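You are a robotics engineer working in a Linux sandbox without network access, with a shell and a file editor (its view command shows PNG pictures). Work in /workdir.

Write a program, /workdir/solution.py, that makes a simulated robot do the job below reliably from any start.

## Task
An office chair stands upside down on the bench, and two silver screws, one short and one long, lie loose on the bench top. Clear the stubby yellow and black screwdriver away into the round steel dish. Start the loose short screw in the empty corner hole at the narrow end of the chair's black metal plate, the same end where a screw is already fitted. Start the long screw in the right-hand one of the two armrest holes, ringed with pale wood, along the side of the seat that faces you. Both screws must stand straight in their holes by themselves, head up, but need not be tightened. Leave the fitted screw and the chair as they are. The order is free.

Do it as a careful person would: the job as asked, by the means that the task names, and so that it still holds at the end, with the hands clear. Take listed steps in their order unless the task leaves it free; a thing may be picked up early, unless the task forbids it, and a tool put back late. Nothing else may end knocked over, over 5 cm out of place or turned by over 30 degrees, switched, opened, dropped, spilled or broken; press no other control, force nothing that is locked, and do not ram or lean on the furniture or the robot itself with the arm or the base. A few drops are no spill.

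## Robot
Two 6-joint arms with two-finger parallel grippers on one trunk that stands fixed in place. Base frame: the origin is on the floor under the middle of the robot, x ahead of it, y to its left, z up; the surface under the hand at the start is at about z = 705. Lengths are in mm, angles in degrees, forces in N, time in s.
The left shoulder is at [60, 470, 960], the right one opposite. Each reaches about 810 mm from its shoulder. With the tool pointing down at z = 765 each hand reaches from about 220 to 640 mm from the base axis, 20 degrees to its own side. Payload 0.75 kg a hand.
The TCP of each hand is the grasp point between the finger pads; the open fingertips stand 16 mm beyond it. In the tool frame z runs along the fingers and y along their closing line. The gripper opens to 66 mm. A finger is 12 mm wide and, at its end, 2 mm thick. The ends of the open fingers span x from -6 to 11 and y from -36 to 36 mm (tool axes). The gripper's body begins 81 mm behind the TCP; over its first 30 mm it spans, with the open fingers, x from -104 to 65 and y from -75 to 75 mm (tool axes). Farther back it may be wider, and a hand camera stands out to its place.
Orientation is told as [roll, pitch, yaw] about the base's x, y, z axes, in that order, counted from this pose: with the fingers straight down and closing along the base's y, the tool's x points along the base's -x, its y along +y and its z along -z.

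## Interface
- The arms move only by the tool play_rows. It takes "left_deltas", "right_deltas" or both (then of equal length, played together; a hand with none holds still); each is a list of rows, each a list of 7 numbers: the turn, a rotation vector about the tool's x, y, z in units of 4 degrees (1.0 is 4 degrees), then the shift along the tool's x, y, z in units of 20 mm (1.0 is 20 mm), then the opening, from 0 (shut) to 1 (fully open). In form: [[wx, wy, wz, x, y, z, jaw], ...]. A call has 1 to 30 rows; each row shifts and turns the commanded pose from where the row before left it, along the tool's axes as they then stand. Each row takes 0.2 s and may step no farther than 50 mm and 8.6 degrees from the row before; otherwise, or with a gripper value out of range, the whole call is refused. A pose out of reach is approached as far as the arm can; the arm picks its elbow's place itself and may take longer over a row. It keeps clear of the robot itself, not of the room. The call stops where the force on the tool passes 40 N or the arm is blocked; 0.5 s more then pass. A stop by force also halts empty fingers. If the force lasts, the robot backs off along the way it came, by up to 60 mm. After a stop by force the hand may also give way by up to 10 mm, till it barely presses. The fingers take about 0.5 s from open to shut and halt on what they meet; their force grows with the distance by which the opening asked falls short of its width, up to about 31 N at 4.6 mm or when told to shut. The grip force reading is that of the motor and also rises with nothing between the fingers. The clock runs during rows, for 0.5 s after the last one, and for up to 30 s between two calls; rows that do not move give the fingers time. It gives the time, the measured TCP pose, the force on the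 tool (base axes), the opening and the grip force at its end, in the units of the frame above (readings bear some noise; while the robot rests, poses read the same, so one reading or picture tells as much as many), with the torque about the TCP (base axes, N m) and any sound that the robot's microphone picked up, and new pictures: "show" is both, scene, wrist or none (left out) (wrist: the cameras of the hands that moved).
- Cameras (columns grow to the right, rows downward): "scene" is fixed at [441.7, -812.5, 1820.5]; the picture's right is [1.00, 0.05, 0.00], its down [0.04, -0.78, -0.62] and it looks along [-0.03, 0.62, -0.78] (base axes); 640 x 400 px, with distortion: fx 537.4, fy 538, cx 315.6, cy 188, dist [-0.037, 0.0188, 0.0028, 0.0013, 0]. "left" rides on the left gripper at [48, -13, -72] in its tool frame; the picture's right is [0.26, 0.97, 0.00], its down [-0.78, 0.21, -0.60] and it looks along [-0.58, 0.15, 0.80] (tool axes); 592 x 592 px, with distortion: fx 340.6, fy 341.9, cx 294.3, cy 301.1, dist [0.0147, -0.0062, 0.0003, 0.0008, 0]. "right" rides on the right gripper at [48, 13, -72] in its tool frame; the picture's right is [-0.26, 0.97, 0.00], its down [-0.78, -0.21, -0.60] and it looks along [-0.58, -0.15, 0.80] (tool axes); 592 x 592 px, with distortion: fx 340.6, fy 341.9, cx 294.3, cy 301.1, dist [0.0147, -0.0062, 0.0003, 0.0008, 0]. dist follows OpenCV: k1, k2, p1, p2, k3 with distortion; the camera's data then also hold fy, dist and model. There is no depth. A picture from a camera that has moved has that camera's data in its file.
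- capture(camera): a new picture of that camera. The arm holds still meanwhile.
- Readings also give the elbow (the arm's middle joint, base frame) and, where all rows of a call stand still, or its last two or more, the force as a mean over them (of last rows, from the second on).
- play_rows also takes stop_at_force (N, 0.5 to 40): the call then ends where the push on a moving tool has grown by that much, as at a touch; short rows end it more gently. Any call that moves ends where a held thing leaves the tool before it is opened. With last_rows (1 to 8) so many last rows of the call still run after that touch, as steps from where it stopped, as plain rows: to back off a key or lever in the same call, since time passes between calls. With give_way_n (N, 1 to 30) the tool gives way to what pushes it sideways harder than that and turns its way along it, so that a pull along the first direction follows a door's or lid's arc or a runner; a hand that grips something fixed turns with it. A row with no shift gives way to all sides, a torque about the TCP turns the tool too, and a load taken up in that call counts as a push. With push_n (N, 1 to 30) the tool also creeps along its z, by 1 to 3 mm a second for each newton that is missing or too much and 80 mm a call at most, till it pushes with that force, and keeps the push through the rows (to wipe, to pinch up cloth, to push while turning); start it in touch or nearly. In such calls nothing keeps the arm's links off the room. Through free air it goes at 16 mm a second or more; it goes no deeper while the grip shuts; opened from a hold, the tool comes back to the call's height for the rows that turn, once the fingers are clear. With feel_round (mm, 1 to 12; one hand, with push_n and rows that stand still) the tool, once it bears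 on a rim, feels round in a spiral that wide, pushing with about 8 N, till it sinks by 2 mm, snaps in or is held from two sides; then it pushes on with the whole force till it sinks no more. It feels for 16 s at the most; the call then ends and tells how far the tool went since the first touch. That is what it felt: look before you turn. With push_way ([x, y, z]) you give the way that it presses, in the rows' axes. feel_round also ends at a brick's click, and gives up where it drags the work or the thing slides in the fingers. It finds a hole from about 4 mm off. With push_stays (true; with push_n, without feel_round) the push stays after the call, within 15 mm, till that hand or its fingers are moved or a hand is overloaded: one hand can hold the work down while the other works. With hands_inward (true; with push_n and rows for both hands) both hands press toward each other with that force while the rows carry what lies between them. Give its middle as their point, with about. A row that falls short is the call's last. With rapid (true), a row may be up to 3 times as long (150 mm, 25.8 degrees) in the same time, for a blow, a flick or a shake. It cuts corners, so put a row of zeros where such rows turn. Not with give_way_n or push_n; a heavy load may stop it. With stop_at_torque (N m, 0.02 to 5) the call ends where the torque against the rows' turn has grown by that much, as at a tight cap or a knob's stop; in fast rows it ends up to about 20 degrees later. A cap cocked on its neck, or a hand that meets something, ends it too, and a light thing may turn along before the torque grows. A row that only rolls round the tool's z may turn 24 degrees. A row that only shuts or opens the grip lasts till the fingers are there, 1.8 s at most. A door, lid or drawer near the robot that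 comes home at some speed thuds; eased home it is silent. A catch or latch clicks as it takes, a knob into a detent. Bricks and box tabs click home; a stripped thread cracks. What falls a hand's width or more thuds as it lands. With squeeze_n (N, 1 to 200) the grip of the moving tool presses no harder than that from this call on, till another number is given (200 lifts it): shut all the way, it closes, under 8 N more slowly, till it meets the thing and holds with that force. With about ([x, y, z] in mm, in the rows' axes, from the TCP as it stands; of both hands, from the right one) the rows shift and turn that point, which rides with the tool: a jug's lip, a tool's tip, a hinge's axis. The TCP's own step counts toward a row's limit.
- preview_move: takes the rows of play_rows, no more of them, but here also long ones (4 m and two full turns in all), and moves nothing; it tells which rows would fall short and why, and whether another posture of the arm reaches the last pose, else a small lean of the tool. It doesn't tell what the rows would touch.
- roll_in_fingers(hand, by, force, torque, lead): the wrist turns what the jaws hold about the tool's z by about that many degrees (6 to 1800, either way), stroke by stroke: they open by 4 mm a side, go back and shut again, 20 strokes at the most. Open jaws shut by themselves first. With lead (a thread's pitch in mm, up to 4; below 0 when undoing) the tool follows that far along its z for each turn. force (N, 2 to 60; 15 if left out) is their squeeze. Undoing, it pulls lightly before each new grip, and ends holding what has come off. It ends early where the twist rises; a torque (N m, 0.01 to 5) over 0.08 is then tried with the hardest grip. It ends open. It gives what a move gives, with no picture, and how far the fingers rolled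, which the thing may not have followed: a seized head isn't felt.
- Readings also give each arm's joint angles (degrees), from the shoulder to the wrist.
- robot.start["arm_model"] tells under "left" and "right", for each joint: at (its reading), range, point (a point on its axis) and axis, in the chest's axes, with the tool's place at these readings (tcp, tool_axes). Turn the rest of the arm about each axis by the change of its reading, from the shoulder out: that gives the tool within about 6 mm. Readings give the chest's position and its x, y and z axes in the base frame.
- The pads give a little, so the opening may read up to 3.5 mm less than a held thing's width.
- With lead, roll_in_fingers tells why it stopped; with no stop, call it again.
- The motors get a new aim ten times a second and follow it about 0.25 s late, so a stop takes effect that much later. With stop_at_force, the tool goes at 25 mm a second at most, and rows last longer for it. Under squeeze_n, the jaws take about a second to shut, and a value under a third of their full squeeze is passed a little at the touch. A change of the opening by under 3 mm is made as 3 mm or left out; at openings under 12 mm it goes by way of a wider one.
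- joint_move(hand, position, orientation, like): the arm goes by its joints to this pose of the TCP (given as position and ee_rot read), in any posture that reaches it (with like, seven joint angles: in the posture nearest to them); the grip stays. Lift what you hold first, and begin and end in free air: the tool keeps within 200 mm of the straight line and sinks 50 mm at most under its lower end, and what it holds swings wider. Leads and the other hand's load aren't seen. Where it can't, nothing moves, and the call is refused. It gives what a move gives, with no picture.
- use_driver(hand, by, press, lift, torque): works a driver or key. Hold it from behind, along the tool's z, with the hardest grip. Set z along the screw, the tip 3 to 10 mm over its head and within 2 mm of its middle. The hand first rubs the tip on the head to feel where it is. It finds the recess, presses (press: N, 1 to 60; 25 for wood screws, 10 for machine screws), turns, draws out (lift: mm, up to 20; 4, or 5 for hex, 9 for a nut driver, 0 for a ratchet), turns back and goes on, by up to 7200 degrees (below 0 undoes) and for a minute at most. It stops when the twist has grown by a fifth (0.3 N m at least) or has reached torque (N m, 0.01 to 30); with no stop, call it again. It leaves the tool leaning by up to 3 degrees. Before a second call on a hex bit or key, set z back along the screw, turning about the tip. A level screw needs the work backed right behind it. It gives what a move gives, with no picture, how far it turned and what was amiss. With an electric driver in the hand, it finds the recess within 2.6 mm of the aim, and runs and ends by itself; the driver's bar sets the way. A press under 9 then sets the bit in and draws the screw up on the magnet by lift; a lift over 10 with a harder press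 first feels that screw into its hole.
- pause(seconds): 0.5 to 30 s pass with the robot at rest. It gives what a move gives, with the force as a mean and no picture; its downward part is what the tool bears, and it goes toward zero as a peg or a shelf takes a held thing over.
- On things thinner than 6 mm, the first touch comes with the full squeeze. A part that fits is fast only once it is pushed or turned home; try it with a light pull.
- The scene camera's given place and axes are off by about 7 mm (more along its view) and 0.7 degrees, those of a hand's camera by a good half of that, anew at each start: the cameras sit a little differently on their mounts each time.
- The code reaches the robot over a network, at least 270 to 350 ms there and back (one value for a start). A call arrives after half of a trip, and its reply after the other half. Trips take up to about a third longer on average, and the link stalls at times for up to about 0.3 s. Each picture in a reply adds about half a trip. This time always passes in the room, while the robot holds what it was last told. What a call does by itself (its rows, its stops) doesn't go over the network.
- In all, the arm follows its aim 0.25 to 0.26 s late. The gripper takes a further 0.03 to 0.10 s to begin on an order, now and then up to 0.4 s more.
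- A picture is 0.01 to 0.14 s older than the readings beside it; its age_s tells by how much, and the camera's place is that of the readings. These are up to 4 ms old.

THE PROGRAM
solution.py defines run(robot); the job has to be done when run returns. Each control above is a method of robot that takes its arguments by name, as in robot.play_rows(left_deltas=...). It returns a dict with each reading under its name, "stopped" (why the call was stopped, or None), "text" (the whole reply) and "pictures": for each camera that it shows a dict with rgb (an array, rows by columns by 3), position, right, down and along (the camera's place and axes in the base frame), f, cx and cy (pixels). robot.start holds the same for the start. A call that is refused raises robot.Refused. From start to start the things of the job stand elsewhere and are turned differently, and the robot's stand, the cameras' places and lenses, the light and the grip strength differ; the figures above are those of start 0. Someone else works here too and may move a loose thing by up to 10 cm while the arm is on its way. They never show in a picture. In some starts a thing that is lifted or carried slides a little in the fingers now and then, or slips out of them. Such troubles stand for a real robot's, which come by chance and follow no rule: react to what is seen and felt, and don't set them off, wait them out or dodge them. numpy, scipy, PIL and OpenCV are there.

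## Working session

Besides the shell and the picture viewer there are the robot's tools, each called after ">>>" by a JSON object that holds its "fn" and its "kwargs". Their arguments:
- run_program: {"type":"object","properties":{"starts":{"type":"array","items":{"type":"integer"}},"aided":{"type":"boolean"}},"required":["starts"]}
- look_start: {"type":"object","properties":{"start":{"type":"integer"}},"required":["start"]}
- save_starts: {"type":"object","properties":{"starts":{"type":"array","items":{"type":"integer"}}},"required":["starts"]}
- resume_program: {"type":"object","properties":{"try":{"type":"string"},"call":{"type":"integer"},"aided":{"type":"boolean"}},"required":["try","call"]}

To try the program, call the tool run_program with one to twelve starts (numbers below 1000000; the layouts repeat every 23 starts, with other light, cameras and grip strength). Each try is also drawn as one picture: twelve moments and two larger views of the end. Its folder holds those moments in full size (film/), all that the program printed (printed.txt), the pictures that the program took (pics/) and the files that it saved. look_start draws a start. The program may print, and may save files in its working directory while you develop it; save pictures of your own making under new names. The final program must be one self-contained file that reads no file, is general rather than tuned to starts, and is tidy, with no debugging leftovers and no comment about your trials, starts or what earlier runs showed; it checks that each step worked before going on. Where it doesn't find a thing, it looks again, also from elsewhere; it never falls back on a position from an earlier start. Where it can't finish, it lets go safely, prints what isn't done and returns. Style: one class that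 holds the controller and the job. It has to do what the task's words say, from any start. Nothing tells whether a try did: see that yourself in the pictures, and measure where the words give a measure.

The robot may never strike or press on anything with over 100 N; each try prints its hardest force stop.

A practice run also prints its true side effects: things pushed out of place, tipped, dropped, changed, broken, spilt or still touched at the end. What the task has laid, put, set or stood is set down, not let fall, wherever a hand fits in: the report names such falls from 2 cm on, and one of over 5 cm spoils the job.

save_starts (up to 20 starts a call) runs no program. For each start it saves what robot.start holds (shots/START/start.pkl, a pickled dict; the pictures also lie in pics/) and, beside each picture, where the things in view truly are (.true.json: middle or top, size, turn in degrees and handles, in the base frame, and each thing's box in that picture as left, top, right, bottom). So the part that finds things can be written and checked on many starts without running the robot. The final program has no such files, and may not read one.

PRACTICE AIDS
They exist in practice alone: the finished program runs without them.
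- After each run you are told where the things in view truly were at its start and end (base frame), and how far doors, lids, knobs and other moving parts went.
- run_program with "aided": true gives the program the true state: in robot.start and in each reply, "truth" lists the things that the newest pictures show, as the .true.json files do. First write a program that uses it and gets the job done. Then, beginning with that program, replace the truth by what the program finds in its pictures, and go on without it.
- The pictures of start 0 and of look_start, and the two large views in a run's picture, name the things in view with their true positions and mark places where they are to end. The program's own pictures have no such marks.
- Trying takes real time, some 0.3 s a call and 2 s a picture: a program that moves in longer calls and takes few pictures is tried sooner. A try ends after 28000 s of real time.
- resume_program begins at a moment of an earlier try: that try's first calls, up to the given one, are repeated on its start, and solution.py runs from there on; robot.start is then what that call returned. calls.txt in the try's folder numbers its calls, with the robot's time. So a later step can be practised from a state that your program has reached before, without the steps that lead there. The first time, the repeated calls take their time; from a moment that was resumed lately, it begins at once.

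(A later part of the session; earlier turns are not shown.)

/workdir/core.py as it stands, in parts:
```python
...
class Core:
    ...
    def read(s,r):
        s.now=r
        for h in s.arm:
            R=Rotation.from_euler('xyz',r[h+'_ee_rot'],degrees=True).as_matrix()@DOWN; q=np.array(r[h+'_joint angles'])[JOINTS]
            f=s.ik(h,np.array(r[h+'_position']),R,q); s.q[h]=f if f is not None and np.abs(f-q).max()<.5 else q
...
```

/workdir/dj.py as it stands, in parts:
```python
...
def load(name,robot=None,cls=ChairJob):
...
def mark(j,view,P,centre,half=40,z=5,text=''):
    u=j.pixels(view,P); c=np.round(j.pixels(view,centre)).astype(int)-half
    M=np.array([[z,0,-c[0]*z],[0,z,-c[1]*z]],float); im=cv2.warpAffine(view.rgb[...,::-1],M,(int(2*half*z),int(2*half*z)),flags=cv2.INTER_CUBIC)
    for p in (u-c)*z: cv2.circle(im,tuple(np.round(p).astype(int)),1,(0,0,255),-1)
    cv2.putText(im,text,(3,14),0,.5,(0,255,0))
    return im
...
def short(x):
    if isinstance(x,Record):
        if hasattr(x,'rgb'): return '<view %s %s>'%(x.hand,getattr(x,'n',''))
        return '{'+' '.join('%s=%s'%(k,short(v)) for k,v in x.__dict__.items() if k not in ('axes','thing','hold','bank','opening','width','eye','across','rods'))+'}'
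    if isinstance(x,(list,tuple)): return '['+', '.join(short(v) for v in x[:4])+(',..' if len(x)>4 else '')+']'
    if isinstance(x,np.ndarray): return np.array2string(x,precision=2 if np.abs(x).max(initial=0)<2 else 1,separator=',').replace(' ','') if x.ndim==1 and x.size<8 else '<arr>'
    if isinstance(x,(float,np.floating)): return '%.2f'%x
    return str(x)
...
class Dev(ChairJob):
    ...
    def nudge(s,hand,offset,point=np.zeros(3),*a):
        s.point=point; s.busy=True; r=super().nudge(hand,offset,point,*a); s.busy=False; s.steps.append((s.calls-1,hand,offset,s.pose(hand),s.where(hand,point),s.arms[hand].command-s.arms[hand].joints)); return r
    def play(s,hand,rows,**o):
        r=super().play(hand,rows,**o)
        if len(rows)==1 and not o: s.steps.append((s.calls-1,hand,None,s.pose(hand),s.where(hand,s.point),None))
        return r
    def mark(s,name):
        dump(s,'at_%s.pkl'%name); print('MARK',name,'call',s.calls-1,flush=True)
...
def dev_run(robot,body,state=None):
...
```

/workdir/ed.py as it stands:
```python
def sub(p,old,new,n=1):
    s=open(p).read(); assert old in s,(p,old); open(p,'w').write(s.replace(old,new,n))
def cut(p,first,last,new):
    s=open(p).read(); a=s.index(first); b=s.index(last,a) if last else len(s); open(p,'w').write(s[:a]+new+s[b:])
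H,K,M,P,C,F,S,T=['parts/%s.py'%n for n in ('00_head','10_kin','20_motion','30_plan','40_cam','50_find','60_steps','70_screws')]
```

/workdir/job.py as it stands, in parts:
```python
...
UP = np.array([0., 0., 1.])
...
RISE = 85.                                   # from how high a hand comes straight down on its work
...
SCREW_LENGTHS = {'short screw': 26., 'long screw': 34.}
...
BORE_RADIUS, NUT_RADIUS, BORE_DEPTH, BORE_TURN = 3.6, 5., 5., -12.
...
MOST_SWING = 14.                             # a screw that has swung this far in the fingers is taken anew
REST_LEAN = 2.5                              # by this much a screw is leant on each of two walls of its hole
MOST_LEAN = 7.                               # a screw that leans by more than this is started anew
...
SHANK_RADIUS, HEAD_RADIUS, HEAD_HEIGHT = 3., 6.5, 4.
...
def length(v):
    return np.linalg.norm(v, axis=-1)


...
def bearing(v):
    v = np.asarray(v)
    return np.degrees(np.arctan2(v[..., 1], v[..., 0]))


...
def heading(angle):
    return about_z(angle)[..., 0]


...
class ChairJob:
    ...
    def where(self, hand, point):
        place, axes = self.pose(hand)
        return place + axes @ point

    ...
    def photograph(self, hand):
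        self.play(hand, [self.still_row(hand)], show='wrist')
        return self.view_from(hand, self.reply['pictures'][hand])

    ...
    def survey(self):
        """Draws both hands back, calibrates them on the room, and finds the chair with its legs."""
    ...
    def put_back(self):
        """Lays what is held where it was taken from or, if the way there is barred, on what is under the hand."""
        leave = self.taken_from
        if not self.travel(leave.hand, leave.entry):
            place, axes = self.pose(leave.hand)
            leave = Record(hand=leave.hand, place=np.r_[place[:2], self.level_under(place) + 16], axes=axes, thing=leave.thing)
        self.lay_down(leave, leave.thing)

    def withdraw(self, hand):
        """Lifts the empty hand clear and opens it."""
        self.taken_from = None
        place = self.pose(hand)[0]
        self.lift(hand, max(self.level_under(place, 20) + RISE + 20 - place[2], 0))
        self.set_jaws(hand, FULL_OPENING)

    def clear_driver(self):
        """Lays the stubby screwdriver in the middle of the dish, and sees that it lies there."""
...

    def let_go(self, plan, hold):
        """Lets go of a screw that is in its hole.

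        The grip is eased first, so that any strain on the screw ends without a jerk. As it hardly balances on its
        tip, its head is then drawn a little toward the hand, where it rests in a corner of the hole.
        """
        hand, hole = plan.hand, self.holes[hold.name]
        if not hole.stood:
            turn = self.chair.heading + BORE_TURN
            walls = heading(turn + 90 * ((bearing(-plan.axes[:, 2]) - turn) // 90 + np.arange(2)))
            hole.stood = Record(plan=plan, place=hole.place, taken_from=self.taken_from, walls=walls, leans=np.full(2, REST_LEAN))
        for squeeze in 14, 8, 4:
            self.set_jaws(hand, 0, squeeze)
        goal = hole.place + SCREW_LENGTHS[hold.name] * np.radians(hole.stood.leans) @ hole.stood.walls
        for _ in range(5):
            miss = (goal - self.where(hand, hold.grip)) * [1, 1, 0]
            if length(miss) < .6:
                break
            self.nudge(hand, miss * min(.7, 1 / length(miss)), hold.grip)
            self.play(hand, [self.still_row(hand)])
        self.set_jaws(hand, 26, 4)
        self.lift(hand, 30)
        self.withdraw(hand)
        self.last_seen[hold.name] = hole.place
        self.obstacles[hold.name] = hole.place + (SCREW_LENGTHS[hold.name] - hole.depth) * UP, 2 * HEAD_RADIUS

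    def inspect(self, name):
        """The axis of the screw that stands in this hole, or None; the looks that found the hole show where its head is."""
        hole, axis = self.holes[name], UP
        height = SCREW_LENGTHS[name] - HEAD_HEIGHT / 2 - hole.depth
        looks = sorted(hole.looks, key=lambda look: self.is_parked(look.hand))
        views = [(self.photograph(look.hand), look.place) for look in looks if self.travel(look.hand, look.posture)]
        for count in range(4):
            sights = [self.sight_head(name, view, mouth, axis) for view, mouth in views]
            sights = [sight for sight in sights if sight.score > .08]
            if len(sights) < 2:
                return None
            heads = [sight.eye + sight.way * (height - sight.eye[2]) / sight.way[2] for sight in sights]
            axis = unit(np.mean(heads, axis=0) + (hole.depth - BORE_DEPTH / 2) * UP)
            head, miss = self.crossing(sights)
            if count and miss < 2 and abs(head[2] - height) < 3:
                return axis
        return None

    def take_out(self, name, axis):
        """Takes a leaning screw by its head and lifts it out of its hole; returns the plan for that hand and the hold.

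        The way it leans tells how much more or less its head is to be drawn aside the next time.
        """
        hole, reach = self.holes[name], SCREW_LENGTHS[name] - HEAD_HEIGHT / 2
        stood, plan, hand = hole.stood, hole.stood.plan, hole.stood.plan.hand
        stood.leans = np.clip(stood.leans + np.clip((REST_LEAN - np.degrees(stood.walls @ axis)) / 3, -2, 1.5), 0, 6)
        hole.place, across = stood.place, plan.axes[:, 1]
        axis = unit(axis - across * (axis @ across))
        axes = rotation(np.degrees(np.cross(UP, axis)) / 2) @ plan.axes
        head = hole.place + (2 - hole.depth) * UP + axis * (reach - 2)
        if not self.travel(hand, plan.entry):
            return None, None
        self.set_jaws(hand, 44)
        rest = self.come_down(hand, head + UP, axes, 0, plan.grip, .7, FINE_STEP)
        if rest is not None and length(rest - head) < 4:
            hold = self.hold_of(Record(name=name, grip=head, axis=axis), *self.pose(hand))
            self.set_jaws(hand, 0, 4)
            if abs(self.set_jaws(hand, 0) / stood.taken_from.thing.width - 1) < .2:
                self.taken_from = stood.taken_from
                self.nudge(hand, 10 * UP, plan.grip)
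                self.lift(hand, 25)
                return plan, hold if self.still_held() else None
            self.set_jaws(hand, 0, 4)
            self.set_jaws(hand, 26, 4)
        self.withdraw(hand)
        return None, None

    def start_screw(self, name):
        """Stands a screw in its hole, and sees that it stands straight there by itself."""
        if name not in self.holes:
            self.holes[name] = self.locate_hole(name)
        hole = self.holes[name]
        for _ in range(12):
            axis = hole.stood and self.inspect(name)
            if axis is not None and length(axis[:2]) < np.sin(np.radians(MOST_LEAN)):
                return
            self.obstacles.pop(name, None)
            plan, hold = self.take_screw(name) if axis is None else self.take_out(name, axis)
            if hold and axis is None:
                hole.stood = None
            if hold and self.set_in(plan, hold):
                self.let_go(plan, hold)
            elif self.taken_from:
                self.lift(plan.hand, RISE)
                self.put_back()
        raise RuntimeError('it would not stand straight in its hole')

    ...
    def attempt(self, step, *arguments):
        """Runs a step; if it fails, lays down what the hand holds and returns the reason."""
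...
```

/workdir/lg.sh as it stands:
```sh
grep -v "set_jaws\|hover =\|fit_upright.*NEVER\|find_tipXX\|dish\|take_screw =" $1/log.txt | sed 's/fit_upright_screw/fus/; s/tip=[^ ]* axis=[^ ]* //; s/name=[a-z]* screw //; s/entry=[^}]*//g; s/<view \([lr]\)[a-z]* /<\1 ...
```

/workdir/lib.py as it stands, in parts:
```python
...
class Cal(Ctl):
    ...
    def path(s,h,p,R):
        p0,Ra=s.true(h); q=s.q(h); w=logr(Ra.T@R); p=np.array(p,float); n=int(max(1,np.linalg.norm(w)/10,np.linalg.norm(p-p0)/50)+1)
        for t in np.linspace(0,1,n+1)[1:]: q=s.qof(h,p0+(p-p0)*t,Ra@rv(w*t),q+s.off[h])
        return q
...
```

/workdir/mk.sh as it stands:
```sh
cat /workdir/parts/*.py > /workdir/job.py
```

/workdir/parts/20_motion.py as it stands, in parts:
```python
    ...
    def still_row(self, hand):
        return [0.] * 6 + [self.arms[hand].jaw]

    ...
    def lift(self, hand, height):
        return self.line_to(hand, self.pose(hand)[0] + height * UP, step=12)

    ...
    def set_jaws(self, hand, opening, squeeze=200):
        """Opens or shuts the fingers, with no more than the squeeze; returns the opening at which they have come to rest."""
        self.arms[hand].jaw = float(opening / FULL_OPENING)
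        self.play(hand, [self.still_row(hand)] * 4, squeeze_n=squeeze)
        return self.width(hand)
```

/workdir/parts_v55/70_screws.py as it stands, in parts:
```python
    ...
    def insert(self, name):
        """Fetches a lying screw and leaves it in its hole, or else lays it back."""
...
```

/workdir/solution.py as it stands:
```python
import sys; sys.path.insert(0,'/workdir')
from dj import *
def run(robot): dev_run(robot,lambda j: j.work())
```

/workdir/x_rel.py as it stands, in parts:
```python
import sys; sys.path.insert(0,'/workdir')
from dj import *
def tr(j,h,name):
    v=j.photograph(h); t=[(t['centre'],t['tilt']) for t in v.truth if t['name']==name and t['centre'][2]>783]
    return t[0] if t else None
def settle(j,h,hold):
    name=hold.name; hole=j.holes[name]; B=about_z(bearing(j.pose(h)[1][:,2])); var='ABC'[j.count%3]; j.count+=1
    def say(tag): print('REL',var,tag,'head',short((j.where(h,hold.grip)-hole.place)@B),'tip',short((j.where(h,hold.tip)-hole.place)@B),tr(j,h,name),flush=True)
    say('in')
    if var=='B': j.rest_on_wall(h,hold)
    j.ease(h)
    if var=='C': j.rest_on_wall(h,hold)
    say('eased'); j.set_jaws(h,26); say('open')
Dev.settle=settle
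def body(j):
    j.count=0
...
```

```bash
cd /workdir; python3 - <<'E'
from ed import *
sub('ov.sh',"""m=re.search(r'\\(\\[(.*?)\\], (\\d+)',l)""","""m=re.search(r', \\[(.*?)\\], (\\d+)',l)""")
s=open('dj.py').read()
s+='''
class Cap(Exception): pass
_play=Dev.play
def capped(s,hand,rows,**o):
    if s.calls>getattr(s,'cap',1800): raise Cap()
    return _play(s,hand,rows,**o)
Dev.play=capped
_sj=Dev.set_jaws
def sj(s,hand,opening,squeeze=200):
    r=_sj(s,hand,opening,squeeze)
    if squeeze==4 and opening==26 and getattr(s,'cur',None):
        plan,hold=s.cur; hole=s.holes[hold.name]; W=np.r_[hole.stood.walls,[UP]]
        print('REL leans',short(hole.stood.leans),'head',short(W@(s.where(hand,hold.grip)-hole.place)),'grip',short(hold.grip),flush=True)
    return r
Dev.set_jaws=sj
_insp2=Dev.inspect
def insp2(s,name):
    r=_insp2(s,name)
    if r is not None: print('REL seen',short(np.degrees(s.holes[name].stood.walls@r)),flush=True)
    return r
Dev.inspect=insp2
'''
open('dj.py','w').write(s)
open('x_rel.py','w').write('''import sys; sys.path.insert(0,'/workdir')
from dj import *
_i=Dev.inspect
def forced(s,name):
    r=_i(s,name); s.count[name]+=1
    if r is not None and s.count[name]<3: job.MOST_LEAN=0.
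    else: job.MOST_LEAN=7.
    return r
Dev.inspect=forced
def body(j):
    j.count=dict.fromkeys(SCREW_LENGTHS,0); j.cap=1700
    j.survey(); j.clear_driver()
    for name in SCREW_LENGTHS: j.attempt(j.start_screw,name)
def run(robot): dev_run(robot,body)
''')
E
cp x_rel.py solution.py; sh ov.sh runs/060_start13
```

```text
[driver @35] pick
[short @109] pick IN(2)@158-226 see6/t4
[long @241] handy pick pick IN(2)@374-452 see7/t6
[driver @466]
[short @470] see6/t4
[long @477] see6/t6
The job is done.
```

>>> {"fn": "run_program", "kwargs": {"starts": [1,5,17,14], "aided": true}}

```text
start 1: the program ran to its end; ended at 2468 s after 1700 calls; force stops 1, the hardest at 41 N; side effects: screw long is still touched; picture: runs/061_start1/film.png
truly, at the start (base frame, mm): stubby screwdriver middle [465.0, -56.0, 801.0], turned -17.0 degrees; screw dish middle [264.0, -156.0, 718.0], turned -110.0 degrees; short screw middle [314.0, 169.0, 710.0], turned 0.0 degrees; near left plate hole top [591.0, 80.0, 780.0], turned -102.0 degrees; long screw middle [285.0, 86.0, 710.0], turned -90.0 degrees; near right armrest hole top [460.0, -65.0, 780.0], turned -102.0 degrees; castor middle [349.0, -2.0, 1167.0], turned -102.0 degrees; castor socket middle [518.0, -296.0, 1135.0], turned to 0.0 degrees (shut 0.0, open 360.0); gas lift middle [650.0, -27.0, 1061.0], slid to -0.0 (shut -100.0, open 0.0); five-star base middle [650.0, -27.0, 1120.0], turned to -0.0 degrees (shut 0.0, open 360.0); tension knob middle [650.0, -101.0, 852.0], turned to 360.0 degrees (shut 0.0, open 1440.0)
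truly, at the end (base frame, mm): stubby screwdriver middle [262.0, -148.0, 726.0], turned -148.0 degrees; screw dish middle [267.0, -154.0, 718.0], turned -110.0 degrees; short screw middle [591.0, 81.0, 793.0], turned 157.0 degrees; near left plate hole top [591.0, 80.0, 780.0], turned -102.0 degrees; long screw middle [455.0, -61.0, 805.0], turned 138.0 degrees; near right armrest hole top [460.0, -65.0, 780.0], turned -102.0 degrees; tilt housing middle [650.0, -34.0, 840.0], turned to -0.0 degrees (shut 0.0, open 12.0); tension knob middle [650.0, -102.0, 852.0], turned to 360.0 degrees (shut 0.0, open 1440.0); tilt mechanism middle [650.0, -21.0, 803.0], turned -90.0 degrees; chair seat middle [668.0, -14.0, 745.0], turned -102.0 degrees; short screw middle [709.0, 80.0, 779.0], turned -82.0 degrees; height lever middle [747.0, -2.0, 845.0], turned to -0.0 degrees (shut 0.0, open 12.0); gas lift middle [650.0, -27.0, 1060.0], slid to -0.6 (shut -100.0, open 0.0); red screwdriver middle [645.0, 143.0, 800.0], turned 174.0 degrees; five-star base middle [650.0, -27.0, 1120.0], turned to -0.0 degrees (shut 0.0, open 360.0); castor middle [350.0, -2.0, 1166.0], turned -102.0 degrees
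truly, parts that move: castor socket turns from 0 (shut) to 360 (open) degrees: 0 at the start, 0 to 0 on the way, -0 at the end; gas lift slides from -100 (shut) to 0 (open) mm: -0 at the start, -0.6 to -0 on the way, -0.6 at the end; five-star base turns from 0 (shut) to 360 (open) degrees: -0 at the start, -0 to -0 on the way, -0 at the end; tension knob turns from 0 (shut) to 1440 (open) degrees: 360 at the start, 360 to 360 on the way, 360 at the end; tilt housing turns from 0 (shut) to 12 (open) degrees: -0 at the start, -0 to -0 on the way, -0 at the end; height lever turns from 0 (shut) to 12 (open) degrees: -0 at the start, -0 to -0 on the way, -0 at the end
3081 s

start 5: the program ran to its end; ended at 2794 s after 1700 calls; force stops 0; side effects: screw long is still touched; picture: runs/061_start5/film.png
truly, at the start (base frame, mm): stubby screwdriver middle [396.0, -191.0, 801.0], turned -62.0 degrees; screw dish middle [223.0, -42.0, 718.0], turned 61.0 degrees; short screw middle [447.0, 74.0, 710.0], turned -45.0 degrees; near left plate hole top [581.0, -184.0, 780.0], turned -147.0 degrees; long screw middle [368.0, 37.0, 710.0], turned -135.0 degrees; near right armrest hole top [385.0, -194.0, 780.0], turned -147.0 degrees; castor middle [352.0, -71.0, 1167.0], turned -147.0 degrees; gas lift middle [547.0, -302.0, 1061.0], slid to -0.0 (shut -100.0, open 0.0); five-star base middle [547.0, -302.0, 1120.0], turned to -0.0 degrees (shut 0.0, open 360.0); tension knob middle [494.0, -354.0, 852.0], turned to 360.0 degrees (shut 0.0, open 1440.0); tilt housing middle [542.0, -307.0, 840.0], turned to -0.0 degrees (shut 0.0, open 12.0); tilt mechanism middle [551.0, -297.0, 803.0], turned -135.0 degrees; height lever middle [633.0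, -353.0, 845.0], turned to -0.0 degrees (shut 0.0, open 12.0); chair seat middle [569.0, -305.0, 745.0], turned -147.0 degrees; castor socket middle [719.0, -57.0, 1135.0], turned to -0.0 degrees (shut 0.0, open 360.0); castor middle [704.0, -66.0, 1167.0], turned -147.0 degrees
truly, at the end (base frame, mm): stubby screwdriver middle [220.0, -47.0, 726.0], turned -46.0 degrees; screw dish middle [223.0, -42.0, 718.0], turned 61.0 degrees; short screw middle [579.0, -184.0, 793.0], turned 113.0 degrees; near left plate hole top [581.0, -185.0, 780.0], turned -147.0 degrees; long screw middle [385.0, -194.0, 797.0], turned -120.0 degrees; near right armrest hole top [385.0, -194.0, 780.0], turned -147.0 degrees; tension knob middle [494.0, -354.0, 852.0], turned to 360.0 degrees (shut 0.0, open 1440.0); tilt housing middle [542.0, -307.0, 840.0], turned to -0.0 degrees (shut 0.0, open 12.0); tilt mechanism middle [551.0, -297.0, 803.0], turned -135.0 degrees; chair seat middle [569.0, -305.0, 745.0], turned -147.0 degrees; short screw middle [664.0, -268.0, 779.0], turned -127.0 degrees; height lever middle [633.0, -353.0, 845.0], turned to -0.0 degrees (shut 0.0, open 12.0); gas lift middle [547.0, -302.0, 1060.0], slid to -0.4 (shut -100.0, open 0.0); red screwdriver middle [663.0, -177.0, 800.0], turned 129.0 degrees; five-star base middle [547.0, -302.0, 1120.0], turned to -0.0 degrees (shut 0.0, open 360.0); castor middle [352.0, -71.0, 1166.0], turned -147.0 degrees
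truly, parts that move: gas lift slides from -100 (shut) to 0 (open) mm: -0 at the start, -0.4 to -0 on the way, -0.4 at the end; five-star base turns from 0 (shut) to 360 (open) degrees: -0 at the start, -0 to -0 on the way, -0 at the end; tension knob turns from 0 (shut) to 1440 (open) degrees: 360 at the start, 360 to 360 on the way, 360 at the end; tilt housing turns from 0 (shut) to 12 (open) degrees: -0 at the start, -0 to -0 on the way, -0 at the end; height lever turns from 0 (shut) to 12 (open) degrees: -0 at the start, -0 to -0 on the way, -0 at the end; castor socket turns from 0 (shut) to 360 (open) degrees: -0 at the start, -0 to -0 on the way, 0 at the end
3154 s

start 17: the program ran to its end; ended at 2694 s after 1700 calls; force stops 0; side effects: screw long is still touched; screw long does not stay where it was left; picture: runs/061_start17/film.png
truly, at the start (base frame, mm): stubby screwdriver middle [515.0, 44.0, 801.0], turned -17.0 degrees; screw dish middle [291.0, 39.0, 718.0], turned -114.0 degrees; short screw middle [364.0, 269.0, 710.0], turned 0.0 degrees; near left plate hole top [641.0, 180.0, 780.0], turned -102.0 degrees; long screw middle [335.0, 186.0, 710.0], turned -90.0 degrees; near right armrest hole top [510.0, 35.0, 780.0], turned -102.0 degrees; castor middle [399.0, 98.0, 1167.0], turned -102.0 degrees; castor socket middle [568.0, -196.0, 1135.0], turned to 0.0 degrees (shut 0.0, open 360.0); castor middle [645.0, 351.0, 1167.0], turned -102.0 degrees; gas lift middle [700.0, 73.0, 1061.0], slid to -0.0 (shut -100.0, open 0.0); five-star base middle [700.0, 73.0, 1120.0], turned to -0.0 degrees (shut 0.0, open 360.0); tension knob middle [700.0, -1.0, 852.0], turned to 360.0 degrees (shut 0.0, open 1440.0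); tilt housing middle [700.0, 66.0, 840.0], turned to -0.0 degrees (shut 0.0, open 12.0); tilt mechanism middle [700.0, 79.0, 803.0], turned -90.0 degrees
truly, at the end (base frame, mm): stubby screwdriver middle [273.0, 50.0, 726.0], turned 138.0 degrees; screw dish middle [291.0, 39.0, 718.0], turned -114.0 degrees; short screw middle [640.0, 179.0, 793.0], turned 166.0 degrees; near left plate hole top [641.0, 180.0, 780.0], turned -102.0 degrees; long screw middle [515.0, 34.0, 806.0], turned -175.0 degrees; near right armrest hole top [510.0, 35.0, 780.0], turned -102.0 degrees; tilt housing middle [700.0, 66.0, 840.0], turned to -0.0 degrees (shut 0.0, open 12.0); tension knob middle [700.0, -1.0, 852.0], turned to 360.0 degrees (shut 0.0, open 1440.0); tilt mechanism middle [700.0, 79.0, 803.0], turned -90.0 degrees; chair seat middle [718.0, 87.0, 745.0], turned -102.0 degrees; short screw middle [759.0, 180.0, 779.0], turned -82.0 degrees; height lever middle [797.0, 98.0, 845.0], turned to -0.0 degrees (shut 0.0, open 12.0); gas lift middle [700.0, 73.0, 1060.0], slid to -0.4 (shut -100.0, open 0.0); red screwdriver middle [694.0, 243.0, 800.0], turned 174.0 degrees; five-star base middle [700.0, 73.0, 1120.0], turned to -0.0 degrees (shut 0.0, open 360.0); castor middle [399.0, 98.0, 1166.0], turned -102.0 degrees
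truly, parts that move: castor socket turns from 0 (shut) to 360 (open) degrees: 0 at the start, 0 to 0 on the way, 0 at the end; gas lift slides from -100 (shut) to 0 (open) mm: -0 at the start, -0.4 to -0 on the way, -0.4 at the end; five-star base turns from 0 (shut) to 360 (open) degrees: -0 at the start, -0 to -0 on the way, -0 at the end; tension knob turns from 0 (shut) to 1440 (open) degrees: 360 at the start, 360 to 360 on the way, 360 at the end; tilt housing turns from 0 (shut) to 12 (open) degrees: -0 at the start, -0 to -0 on the way, -0 at the end; height lever turns from 0 (shut) to 12 (open) degrees: -0 at the start, -0 to -0 on the way, -0 at the end
3085 s

start 14: the program ran to its end; ended at 2712 s after 1700 calls; force stops 0; side effects: none; picture: runs/061_start14/film.png
truly, at the start (base frame, mm): stubby screwdriver middle [396.0, -191.0, 801.0], turned -62.0 degrees; screw dish middle [228.0, -37.0, 718.0], turned -73.0 degrees; short screw middle [447.0, 74.0, 710.0], turned -45.0 degrees; near left plate hole top [581.0, -184.0, 780.0], turned -147.0 degrees; long screw middle [368.0, 37.0, 710.0], turned -135.0 degrees; near right armrest hole top [385.0, -194.0, 780.0], turned -147.0 degrees; castor middle [352.0, -71.0, 1167.0], turned -147.0 degrees; gas lift middle [547.0, -302.0, 1061.0], slid to -0.0 (shut -100.0, open 0.0); five-star base middle [547.0, -302.0, 1120.0], turned to -0.0 degrees (shut 0.0, open 360.0); tension knob middle [494.0, -354.0, 852.0], turned to 360.0 degrees (shut 0.0, open 1440.0); tilt housing middle [542.0, -307.0, 840.0], turned to -0.0 degrees (shut 0.0, open 12.0); tilt mechanism middle [551.0, -297.0, 803.0], turned -135.0 degrees; height lever middle [633.0, -353.0, 845.0],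 turned to -0.0 degrees (shut 0.0, open 12.0); chair seat middle [569.0, -305.0, 745.0], turned -147.0 degrees; short screw middle [664.0, -268.0, 779.0], turned -127.0 degrees
truly, at the end (base frame, mm): stubby screwdriver middle [225.0, -46.0, 726.0], turned -59.0 degrees; screw dish middle [228.0, -37.0, 718.0], turned -73.0 degrees; long screw middle [368.0, 37.0, 710.0], turned -135.0 degrees; castor socket middle [263.0, -399.0, 1135.0], turned to 0.0 degrees (shut 0.0, open 360.0); castor middle [352.0, -71.0, 1166.0], turned -147.0 degrees; chair seat middle [569.0, -305.0, 745.0], turned -147.0 degrees; tilt mechanism middle [551.0, -297.0, 803.0], turned -135.0 degrees; tilt housing middle [542.0, -307.0, 840.0], turned to -0.0 degrees (shut 0.0, open 12.0); red screwdriver middle [663.0, -177.0, 800.0], turned 129.0 degrees; tension knob middle [494.0, -354.0, 852.0], turned to 360.0 degrees (shut 0.0, open 1440.0); gas lift middle [547.0, -302.0, 1060.0], slid to -0.4 (shut -100.0, open 0.0); five-star base middle [547.0, -302.0, 1120.0], turned to -0.0 degrees (shut 0.0, open 360.0)
truly, parts that move: gas lift slides from -100 (shut) to 0 (open) mm: -0 at the start, -0.4 to -0 on the way, -0.4 at the end; five-star base turns from 0 (shut) to 360 (open) degrees: -0 at the start, -0 to -0 on the way, -0 at the end; tension knob turns from 0 (shut) to 1440 (open) degrees: 360 at the start, 360 to 360 on the way, 360 at the end; tilt housing turns from 0 (shut) to 12 (open) degrees: -0 at the start, -0 to -0 on the way, -0 at the end; height lever turns from 0 (shut) to 12 (open) degrees: -0 at the start, -0 to -0 on the way, -0 at the end; castor socket turns from 0 (shut) to 360 (open) degrees: 0 at the start, 0 to 0 on the way, 0 at the end
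3150 s
```

```bash
cd /workdir; for r in 1 5 17 14; do sh ov.sh runs/061_start$r; grep "^REL" runs/061_start$r/log.txt | sed 's/REL //' | paste -sd' ' | sed 's/leans/\n/g' | cut -c1-130; done
```

```text
[driver @35] pick !!STOP stopped in row @75
[short @132] pick MISS(4)@195-369 back pick MISS(9)@432-704 back pick IN(8)@769-1024 see9/t8 out IN(3)@1073-1196 see7/t7 out IN(2)@1236-1309 see15/t17 out IN(2)@1359-1450 see5/t4
[long @1468] handy pick pick

 [2.5,2.5] head [1.4,0.9,15.6] grip [1.4,-0.,10.9] seen [2.7,9.1] 
 [2.4,0.5] head [1.3,0.1,15.] grip [2.5,-0.,11.] seen [1.6,-6.9] 
 [2.7,2.] head [2.8,-0.7,7.5] grip [2.5,0.,12.8] seen [-9.6,11.7] 
 [4.2,0.] head [1.4,-0.4,16.2] grip [1.6,0.,11.2] seen [0.1,-4.6]

[driver @37] pick
[short @109] handy pick pick IN(2)@232-308 see9/t9 out IN(2)@348-409 see12/t12 out IN(3)@450-557 see14/t14 out IN(4)@600-724 see10/t8 out MISS(2)@762-838 back see25/t81[321,102,710] out seeNONE/t81[321,102,710] pick IN(2)@940-1016 see15/t14 out IN(2)@1057-1137 see8/t6 out IN(3)@1182-1271 see3/t3
[long @1289] handy pick pick MISS(1)@1391-1479 back handy !!STOP stopped in row @1532 pickNONE@1536 handy pick pick IN(2)@1624-1692

 [2.5,2.5] head [1.4,2.,15.3] grip [2.2,-0.,10.4] seen [9.3,-0.1] 
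 [0.5,3.4] head [-0.,1.7,13.] grip [2.4,-0.,11.1] seen [-11.6,2.2] 
 [2.,3.4] head [0.4,1.5,15.7] grip [2.6,-0.,11.7] seen [5.7,-12.7] 
 [0.9,4.9] head [0.8,4.5,13.9] grip [4.5,-0.,12.7] seen [9.6,2.9] seen [-24.3,1.8] 
 [1.5,5.] head [-7.9,-3.9,14.] grip [1.5,0.,10.7] 
 [2.5,2.5] head [1.4,1.5,15.1] grip [2.,-0.,10.4] seen [8.8,-11.9] 
 [0.5,4.] head [-0.3,2.3,16.1] grip [2.9,-0.,11.2] seen [-7.1,4.2] 
 [2.,3.4] head [1.,1.7,14.3] grip [3.,-0.,10.3] seen [3.,1.4]

[driver @35] pickNONE@46 pickNONE@57 pickNONE@68 pick back pick
[short @214] pick IN(2)@257-337 see6/t6 out IN(2)@373-448 see8/t8 out IN(7)@483-753 see13/t15 out IN(2)@803-899 see5/t4
[long @922] handy pick pick MISS(1)@1027-1085 back pick IN(6)@1149-1397 see17/t19 out IN(3)@1441-1534 see9/t9 out

 [2.5,2.5] head [1.3,2.1,16.5] grip [2.,-0.,11.3] seen [5.1,3.3] 
 [1.6,2.2] head [0.1,0.1,17.9] grip [3.2,0.,11.3] seen [-8.2,0.3] 
 [3.1,2.9] head [1.9,1.,13.8] grip [3.2,-0.,11.4] seen [-2.6,-13.] 
 [4.6,4.4] head [1.8,1.5,13.3] grip [1.6,-0.,11.8] seen [4.6,1.8] 
 [2.5,2.5] head [1.2,1.8,26.7] grip [3.7,0.,11.8] seen [-12.8,-10.7] 
 [4.,4.] head [4.,1.6,25.8] grip [1.1,-0.,10.5] seen [8.7,0.]

[driver @37] pick
[short @110] handy pick pick MISS(0)@249-256 back handy pick pick IN(2)@395-480 see9/t9 out IN(2)@525-580 see3/t2 out IN(2)@610-676 see9/t8 out IN(2)@709-778 see8/t9 out IN(3)@812-924 see8/t8 out IN(2)@950-1038 see14/t14 out IN(2)@1069-1128 see9/t9 out IN(3)@1166-1262 see8/t8 out IN(2)@1297-1366 see9/t8 out IN(8)@1410-1653 see6/t5
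[long @1676] handy

 [2.5,2.5] head [1.5,1.7,12.6] grip [3.6,-0.,12.1] seen [8.2,2.1] 
 [0.6,2.6] head [1.6,1.4,15.3] grip [0.6,-0.,9.4] seen [1.6,2.1] 
 [0.9,2.8] head [0.4,1.6,15.4] grip [3.4,-0.,11.8] seen [8.3,1.8] 
 [0.,3.] head [-0.1,1.7,13.1] grip [5.7,-0.,13.6] seen [0.2,8.4] 
 [0.77,1.05] head [0.2,1.5,13.5] grip [2.1,0.,11.6] seen [7.9,1.7] 
 [0.,1.3] head [-0.5,0.7,14.8] grip [3.,-0.,11.3] seen [-5.5,-12.4] 
 [1.5,2.8] head [1.,1.5,12.9] grip [1.4,-0.,10.] seen [9.2,1.4] 
 [0.,3.2] head [0.4,4.,10.2] grip [1.5,-0.,10.4] seen [-7.9,-0.1] 
 [1.5,4.] head [2.,2.7,11.6] grip [3.4,0.,12.6] seen [6.4,6.2] 
 [0.2,2.8] head [-0.4,3.1,11.4] grip [3.6,-0.,11.1] seen [-6.,1.]
```

```bash
cd /workdir; python3 - <<'E'
from dj import *
import pickle
for r in ('061_start14','061_start5'):
    d=pickle.load(open('runs/%s/state.pkl'%r,'rb'))
    seen=set()
    for v in d['all']:
        for t in v.truth or []:
            if t['name']=='short screw' and 791<t['centre'][2]<794 and (t['tilt'],t.get('turn')) not in seen:
                seen.add((t['tilt'],t.get('turn'))); print(v.call,t if len(seen)<2 else {k:t[k] for k in t if k not in('name','box')})
    del d
E
grep "inspect =" runs/061_start14/log.txt runs/061_start5/log.txt | cut -d= -f2 | paste -sd' '
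```

```text
498 {'name': 'short screw', 'centre': [579.0, -184.0, 793.0], 'size': [13.0, 13.0, 26.0], 'yaw': 120.0, 'tilt': 9, 'foot_top_z': [779.0, 807.0]}
590 {'centre': [579.0, -184.0, 793.0], 'size': [13.0, 13.0, 26.0], 'yaw': 116.0, 'tilt': 2, 'foot_top_z': [780.0, 806.0]}
690 {'centre': [579.0, -184.0, 793.0], 'size': [13.0, 13.0, 26.0], 'yaw': 119.0, 'tilt': 8, 'foot_top_z': [779.0, 807.0]}
1048 {'centre': [583.0, -185.0, 793.0], 'size': [13.0, 13.0, 26.0], 'yaw': 118.0, 'tilt': 14, 'foot_top_z': [778.0, 807.0]}
1671 {'centre': [580.0, -186.0, 793.0], 'size': [13.0, 13.0, 26.0], 'yaw': 119.0, 'tilt': 5, 'foot_top_z': [779.0, 806.0]}
321 {'name': 'short screw', 'centre': [580.0, -183.0, 793.0], 'size': [13.0, 13.0, 26.0], 'yaw': 119.0, 'tilt': 9, 'foot_top_z': [779.0, 807.0]}
428 {'centre': [581.0, -187.0, 793.0], 'size': [13.0, 13.0, 26.0], 'yaw': 119.0, 'tilt': 12, 'foot_top_z': [779.0, 807.0]}
568 {'centre': [582.0, -182.0, 793.0], 'size': [13.0, 13.0, 26.0], 'yaw': 117.0, 'tilt': 14, 'foot_top_z': [778.0, 807.0]}
743 {'centre': [579.0, -184.0, 793.0], 'size': [13.0, 13.0, 26.0], 'yaw': 117.0, 'tilt': 8, 'foot_top_z': [779.0, 807.0]}
1150 {'centre': [580.0, -186.0, 793.0], 'size': [13.0, 13.0, 26.0], 'yaw': 115.0, 'tilt': 6, 'foot_top_z': [779.0, 807.0]}
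1282 {'centre': [579.0, -184.0, 793.0], 'size': [13.0, 13.0, 26.0], 'yaw': 114.0, 'tilt': 3, 'foot_top_z': [780.0, 806.0]}
1667 {'centre': [579.0, -184.0, 793.0], 'size': [13.0, 13.0, 26.0], 'yaw': 113.0, 'tilt': 4, 'foot_top_z': [780.0, 806.0]}
 [-0.1,0.11,0.99] @503 27s  [-0.05,0.01,1.] @595 27s  [-0.1,0.11,0.99] @695 27s  [-0.13,-0.07,0.99] @803 26s  [-0.09,0.11,0.99] @939 23s  [0.24,0.02,0.97] @1053 24s  [-0.1,0.13,0.99] @1149 24s  [0.07,-0.12,0.99] @1287 22s  [-0.15,0.05,0.99] @1391 25s  [0.03,-0.1,0.99] @1676 25s  [-0.08,0.14,0.99] @328 26s  [0.06,-0.2,0.98] @435 28s  [0.15,0.2,0.97] @575 26s  [-0.13,0.12,0.98] @750 26s  [0.18,-0.39,0.9] @874 26s  None @903 26s  [0.11,0.24,0.97] @1036 23s  [-0.,-0.14,0.99] @1157 24s  [-0.05,0.03,1.] @1289 21s
```

```bash
cd /workdir; python3 - <<'E'
from ed import *
cut(T,"    def let_go(","    def inspect(",'''    def draw_head(self, hand, hold, goal, ways):
        """Brings a held screw's head over a point by small steps, along the given level directions only."""
        for _ in range(5):
            miss = ways @ (goal - self.where(hand, hold.grip)) @ ways
            if length(miss) < .3 * len(ways):
                return
            self.nudge(hand, miss * min(.8, 1 / length(miss)), hold.grip)
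            self.play(hand, [self.still_row(hand)])

    def let_go(self, plan, hold):
        """Lets go of a screw that hangs in its hole.

        As it hardly balances on its tip, it is left resting in the corner of the hole that is nearest to the shoulder:
        it is drawn to the side while it still hangs, and back, which also lowers it, with the grip eased.
        """
        hand, hole = plan.hand, self.holes[hold.name]
        hole.stood = hole.stood or Record(plan=plan, place=hole.place, taken_from=self.taken_from)
        walls = self.chair.heading + BORE_TURN
        corner = heading(walls + 45 + 90 * ((bearing(self.arms[hand].shoulder - hole.place) - walls) // 90))
        goal = hole.place + corner * SCREW_LENGTHS[hold.name] * np.radians(REST_LEAN)
        ways = heading(bearing(plan.axes[:, 2]) + np.array([90, 0]))
        self.draw_head(hand, hold, goal, ways[:1])
        for squeeze in 14, 8, 4:
            self.set_jaws(hand, 0, squeeze)
        self.draw_head(hand, hold, goal, ways)
        self.set_jaws(hand, 26, 4)
        self.lift(hand, 30)
        self.withdraw(hand)
        self.last_seen[hold.name] = hole.place
        self.obstacles[hold.name] = hole.place + (SCREW_LENGTHS[hold.name] - hole.depth) * UP, 2 * HEAD_RADIUS

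''')
sub(H,"REST_LEAN = 2.5                              # by this much a screw is leant on each of two walls of its hole","REST_LEAN = 4.                               # by this much a screw is drawn toward a corner of its hole")
sub(T,"""returns the plan for that hand and the hold.

        The way it leans tells how much more or less its head is to be drawn aside the next time.
        \"\"\"""","""returns the plan for that hand and the hold.\"\"\"""")
sub(T,"""        stood.leans = np.clip(stood.leans + np.clip((REST_LEAN - np.degrees(stood.walls @ axis)) / 3, -2, 1.5), 0, 6)
""","")
sub(T,"""                self.lift(plan.hand, RISE)
                self.put_back()
""","""                hole.stood = None
                self.lift(plan.hand, RISE)
                self.put_back()
""")
cut('dj.py',"_sj=Dev.set_jaws",None,'''
def walls_of(s,hand,hole):
    w=s.chair.heading+BORE_TURN; first=w+90*((bearing(s.arms[hand].shoulder-hole.place)-w)//90); W=heading(first+np.array([0,90]))
    back=-hole.stood.plan.axes[:,2]
    return np.r_[W[np.argsort(-W@back)],[UP]]
def stage(s,tag):
    plan,hold=s.cur; hole=s.holes[hold.name]; W=walls_of(s,plan.hand,hole); t=None
    if 'truth' in s.reply or getattr(s,'aided',0):
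        s.aided=1; v=s.photograph(plan.hand); t=[(t['centre'],t['tilt']) for t in v.truth if t['name']==hold.name and t['centre'][2]>783]
    print('REL',tag,short(W@(s.where(plan.hand,hold.grip)-hole.place)),'t%d z%d'%(t[0][1],t[0][0][2]) if t else '',flush=True)
_dh=Dev.draw_head
def dh(s,hand,hold,goal,ways):
    if len(ways)==1: stage(s,'in '+hold.name[0])
    _dh(s,hand,hold,goal,ways); stage(s,'side' if len(ways)==1 else 'back')
Dev.draw_head=dh
_insp2=Dev.inspect
def insp2(s,name):
    r=_insp2(s,name); hole=s.holes[name]; t=[t['tilt'] for t in s.all[-1].truth or [] if t['name']==name and t['centre'][2]>783]
    if r is not None: print('REL seen',short(np.degrees(walls_of(s,hole.stood.plan.hand,hole)[:2]@r)),'t%d'%t[0] if t else '',flush=True)
    return r
Dev.inspect=insp2
''')
open('rs.sh','w').write('''grep "^REL" $1/log.txt | sed 's/REL //' | paste -sd' ' | sed 's/in \\([sl]\\) /\\n\\1 /g' | cut -c1-150\n''')
open('x_rel.py','w').write('''import sys; sys.path.insert(0,'/workdir')
from dj import *
_i=Dev.inspect
def forced(s,name):
    r=_i(s,name); s.count[name]+=1
    job.MOST_LEAN=0. if s.count[name]<4 else 90.
    return r
Dev.inspect=forced
def body(j):
    j.count=dict.fromkeys(SCREW_LENGTHS,0); j.cap=1500
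    j.survey(); j.clear_driver()
    for name in list(SCREW_LENGTHS)[::-1]: j.attempt(j.start_screw,name)
def run(robot): dev_run(robot,body)
''')
E
sh mk.sh; cp x_rel.py solution.py; python3 -c "import dj"; sh lg.sh runs/061_start1 2>/dev/null | head -0; cat si.sh; sed -n '/>set_in.*@195/,/set_in = /p' runs/061_start1/log.txt | cut -c1-170 | tr -s ' ' | head -70
```

```text
grep -E "^ *(>take_out|>set_in|set_in =|inspect =|TRUTH|ATTEMPT|!!|locate_hole =|pick_up =|>lay_handy|put_back|The |Trace|[A-Za-z]*Error|HOLD|sink|seat|MARK|find_hole)" $1/log.txt | sed "s/looks=.*depth/ /; s/name=[a-z]* screw //; s/'[a-z]* screw', //; s/ c \[.*//; s/find_hole.*place=/hole /" | tr -s ' ' | cut -c1-${2:-120}
 >set_in @195
 find_tip = [[586.,72.6,799.], 0.36] @201 0s
 find_tip = [[586.,72.7,799.], 0.36] @201 0s
 hover = <view left 32> @201 9s
 HOLD [20.3,-0.8,28.1] [-0.73,0.03,-0.68] true tilt 5 c [12.3,4.8,22.]
 find_hole[<view left 32>] = {way=[0.87,-0.03,-0.49] place=[595.8,74.8,788.2] score=1.29} @202 0s
 sink[[588.9,76.1,788.2]] = [590.2,77.1,788.4] @231 46s
 come_down[[588.9,76.1,788.2]] = [590.2,77.1,788.4] @231 48s
 find_tip = [[595.5,74.6,791.8], 0.38] @238 0s
 find_tip = [[595.5,74.6,791.8], 0.38] @238 0s
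 hover = <view left 35> @238 10s
 HOLD [20.2,-1.1,28.1] [-0.73,0.05,-0.68] true tilt 3 c [13.3,4.9,22.4]
 find_hole[<view left 35>] = None @239 0s
 find_tip = [[597.3,74.,796.5], 0.36] @245 0s
 find_tip = [[597.3,74.,796.5], 0.36] @245 0s
 hover = <view left 38> @245 12s
 HOLD [20.4,-1.1,28.] [-0.74,0.05,-0.67] true tilt 3 c [13.,4.6,22.4]
 find_hole[<view left 38>] = {way=[0.86,-0.03,-0.51] place=[595.5,74.8,788.4] score=1.14} @246 0s
 sink[[595.5,74.8,785.4]] = [598.4,73.2,791.2] @268 42s
 find_tip = [[597.7,73.9,796.4], 0.37] @275 0s
 find_tip = [[597.7,73.9,796.4], 0.37] @275 0s
 hover = <view left 41> @275 11s
 HOLD [20.2,-1.,28.1] [-0.73,0.04,-0.68] true tilt 2 c [13.3,5.6,21.8]
 find_hole[<view left 41>] = {way=[0.87,-0.09,-0.48] place=[602.3,67.6,788.4] score=1.02} @276 0s
 sink[[601.6,67.8,785.4]] = [604.9,66.7,791.6] @298 43s
 find_tip = [[603.8,67.7,794.3], 0.36] @305 0s
 find_tip = [[603.8,67.7,794.3], 0.36] @305 0s
 hover = <view left 44> @305 12s
 HOLD [20.5,-1.,27.8] [-0.74,0.04,-0.67] true tilt 3 c [13.3,4.9,21.9]
 find_hole[<view left 44>] = {way=[0.85,0.03,-0.52] place=[595.5,74.8,788.4] score=1.29} @306 0s
 sink[[596.2,74.7,785.4]] = [592.2,73.5,783.] @361 137s
 find_tip = [[590.4,77.9,806.6], 0.14] @368 0s
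 find_tip = [[590.4,77.8,808.7], 0.22] @368 0s
 hover = None @368 12s
 HOLD [20.5,-1.,27.8] [-0.74,0.04,-0.67] true tilt 54 c [4.2,1.9,21.7]
 set_in = False @369 355s
```

```bash
cd /workdir; cat > si2.sh <<'E'
# compact view of set_in between calls
python3 - "$@" <<'P'
import sys,re
lo,hi=int(sys.argv[2]),int(sys.argv[3]); call=0; out=''
for l in open(sys.argv[1]+'/log.txt'):
    m=re.search(r'@(\d+)',l); call=int(m.group(1)) if m else call; l=l.strip()
    if not lo<=call<=hi: continue
    if l.startswith('hover'): out+='\n@%d v%s'%(call,re.search(r'(\d+)>|None',l).group(0).strip('>'))
    elif l.startswith('find_tip'): clar=l.split('], ')[1][:4]
    elif l.startswith('HOLD'): out+=' '+clar+' '+l.split()[1]+' '+('t'+l.split()[5] if 'true' in l else '')
    elif l.startswith('find_hole'): out+=' hole '+(re.search(r'place=(.*)}',l).group(1).replace('score=','') if 'place' in l else 'None')
    elif l.startswith('sink['):
        a=re.findall(r'\[([-\d.,]+)\]',l)
        if len(a)==2:
            p,q=[[float(x) for x in s.split(',')] for s in a]; out+=' sink %s'%[round(y-x,1) for x,y in zip(p,q)]
    elif l.startswith(('set_in =','!!')): out+=' '+l[:30]
print(out)
P
E
sh si2.sh runs/061_start1 432 1024; grep "locate_hole =" runs/061_start1/log.txt | cut -c1-60; python3 - <<'E'
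from dj import *
j=load('runs/061_start1/state.pkl')
ims=[]
for n,p in ((32,[595.8,74.8,788.2]),(35,[595.5,74.8,788.4]),(38,[595.5,74.8,788.4]),(41,[602.3,67.6,788.4])):
    v=j.all[n]; p=np.array(p); ims.append(mark(j,v,p[None],np.array([593,75,790.]),45,4,str(n)))
cv2.imwrite('o.png',np.hstack(ims))
E
```

```text
@438 v54 0.35 [19.8,-0.4,27.4] t4 hole [595.5,74.6,788.4] 1.45 sink [0.7, -1.4, -0.2]
@482 v57 0.39 [19.5,-0.4,27.7] t3 hole [595.7,75.4,788.2] 1.23 sink [1.5, -1.4, 6.4]
@503 v60 0.39 [19.3,-0.6,27.9] t3 hole [595.7,74.4,788.2] 1.00 sink [4.3, -2.2, 6.3]
@523 v63 0.39 [19.8,-0.3,27.4] t3 hole [595.5,74.8,788.2] 1.18 sink [2.3, -1.4, 6.2]
@552 v66 0.35 [19.9,-0.2,27.2] t2 hole [596.3,74.2,788.2] 1.36 sink [-0.6, 1.9, 0.2]
@605 v69 0.39 [19.8,-0.1,27.4] t3 hole [595.3,75.5,788.4] 1.14 sink [2.4, -1.0, 5.9]
@626 v72 0.39 [19.5,-0.1,27.7] t3 hole [595.5,75.5,788.4] 1.04 sink [1.3, -0.6, 6.0]
@647 v75 0.38 [19.5,-0.1,27.7] t3 hole [602.3,70.5,788.4] 1.17 sink [2.2, -1.3, 5.9]
@679 v78 0.36 [19.6,0.,27.5] t3 hole [595.3,75.1,788.4] 1.29 sink [1.0, -0.6, 1.9]
@703 vNone 0.18 [19.6,0.,27.5] t33 set_in = False @704 534s sink [-0.9, 1.5, -0.2] sink [0.5, -0.1, 1.9]
@775 v88 0.39 [19.2,-0.,27.] t2 hole [595.9,74.3,788.4] 1.46 sink [-0.8, 0.0, 2.9]
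@803 v91 0.38 [19.4,0.3,26.8] t2 hole [590.5,75.3,791.3] 1.22 sink [2.9, -0.2, 3.1]
@835 v94 0.40 [19.2,0.3,26.9] t3 hole None
@842 v97 0.37 [19.2,0.3,26.9] t3 hole [590.7,75.1,791.3] 1.21 sink [2.2, -1.1, 3.0]
@866 v100 0.37 [18.8,0.5,27.4] t2 hole [590.5,75.1,791.3] 1.03 sink [1.5, -0.3, 3.0]
@892 v103 0.36 [18.4,0.4,27.8] t4 hole [590.7,74.7,791.3] 1.41 sink [0.6, 1.9, -0.1]
@939 v106 0.38 [18.1,0.3,28.1] t3 hole [590.9,74.9,791.2] 1.44 sink [2.1, -1.3, 3.2]
@969 v109 0.32 [18.8,0.2,27.4] t3 hole [590.9,74.5,791.2] 1.23 sink [1.7, -0.8, 3.1]
@997 v112 0.35 [18.5,0.2,27.7] t3 hole [590.5,74.7,791.2] 1.44 sink [-0.1, 0.7, -2.3] set_in = True @1024 465s
  locate_hole = {place=[592.,73.,788.2] looks=[{way=[0.48,-0
  locate_hole = {place=[458.9,-68.8,781.9] looks=[{way=[0.45
```

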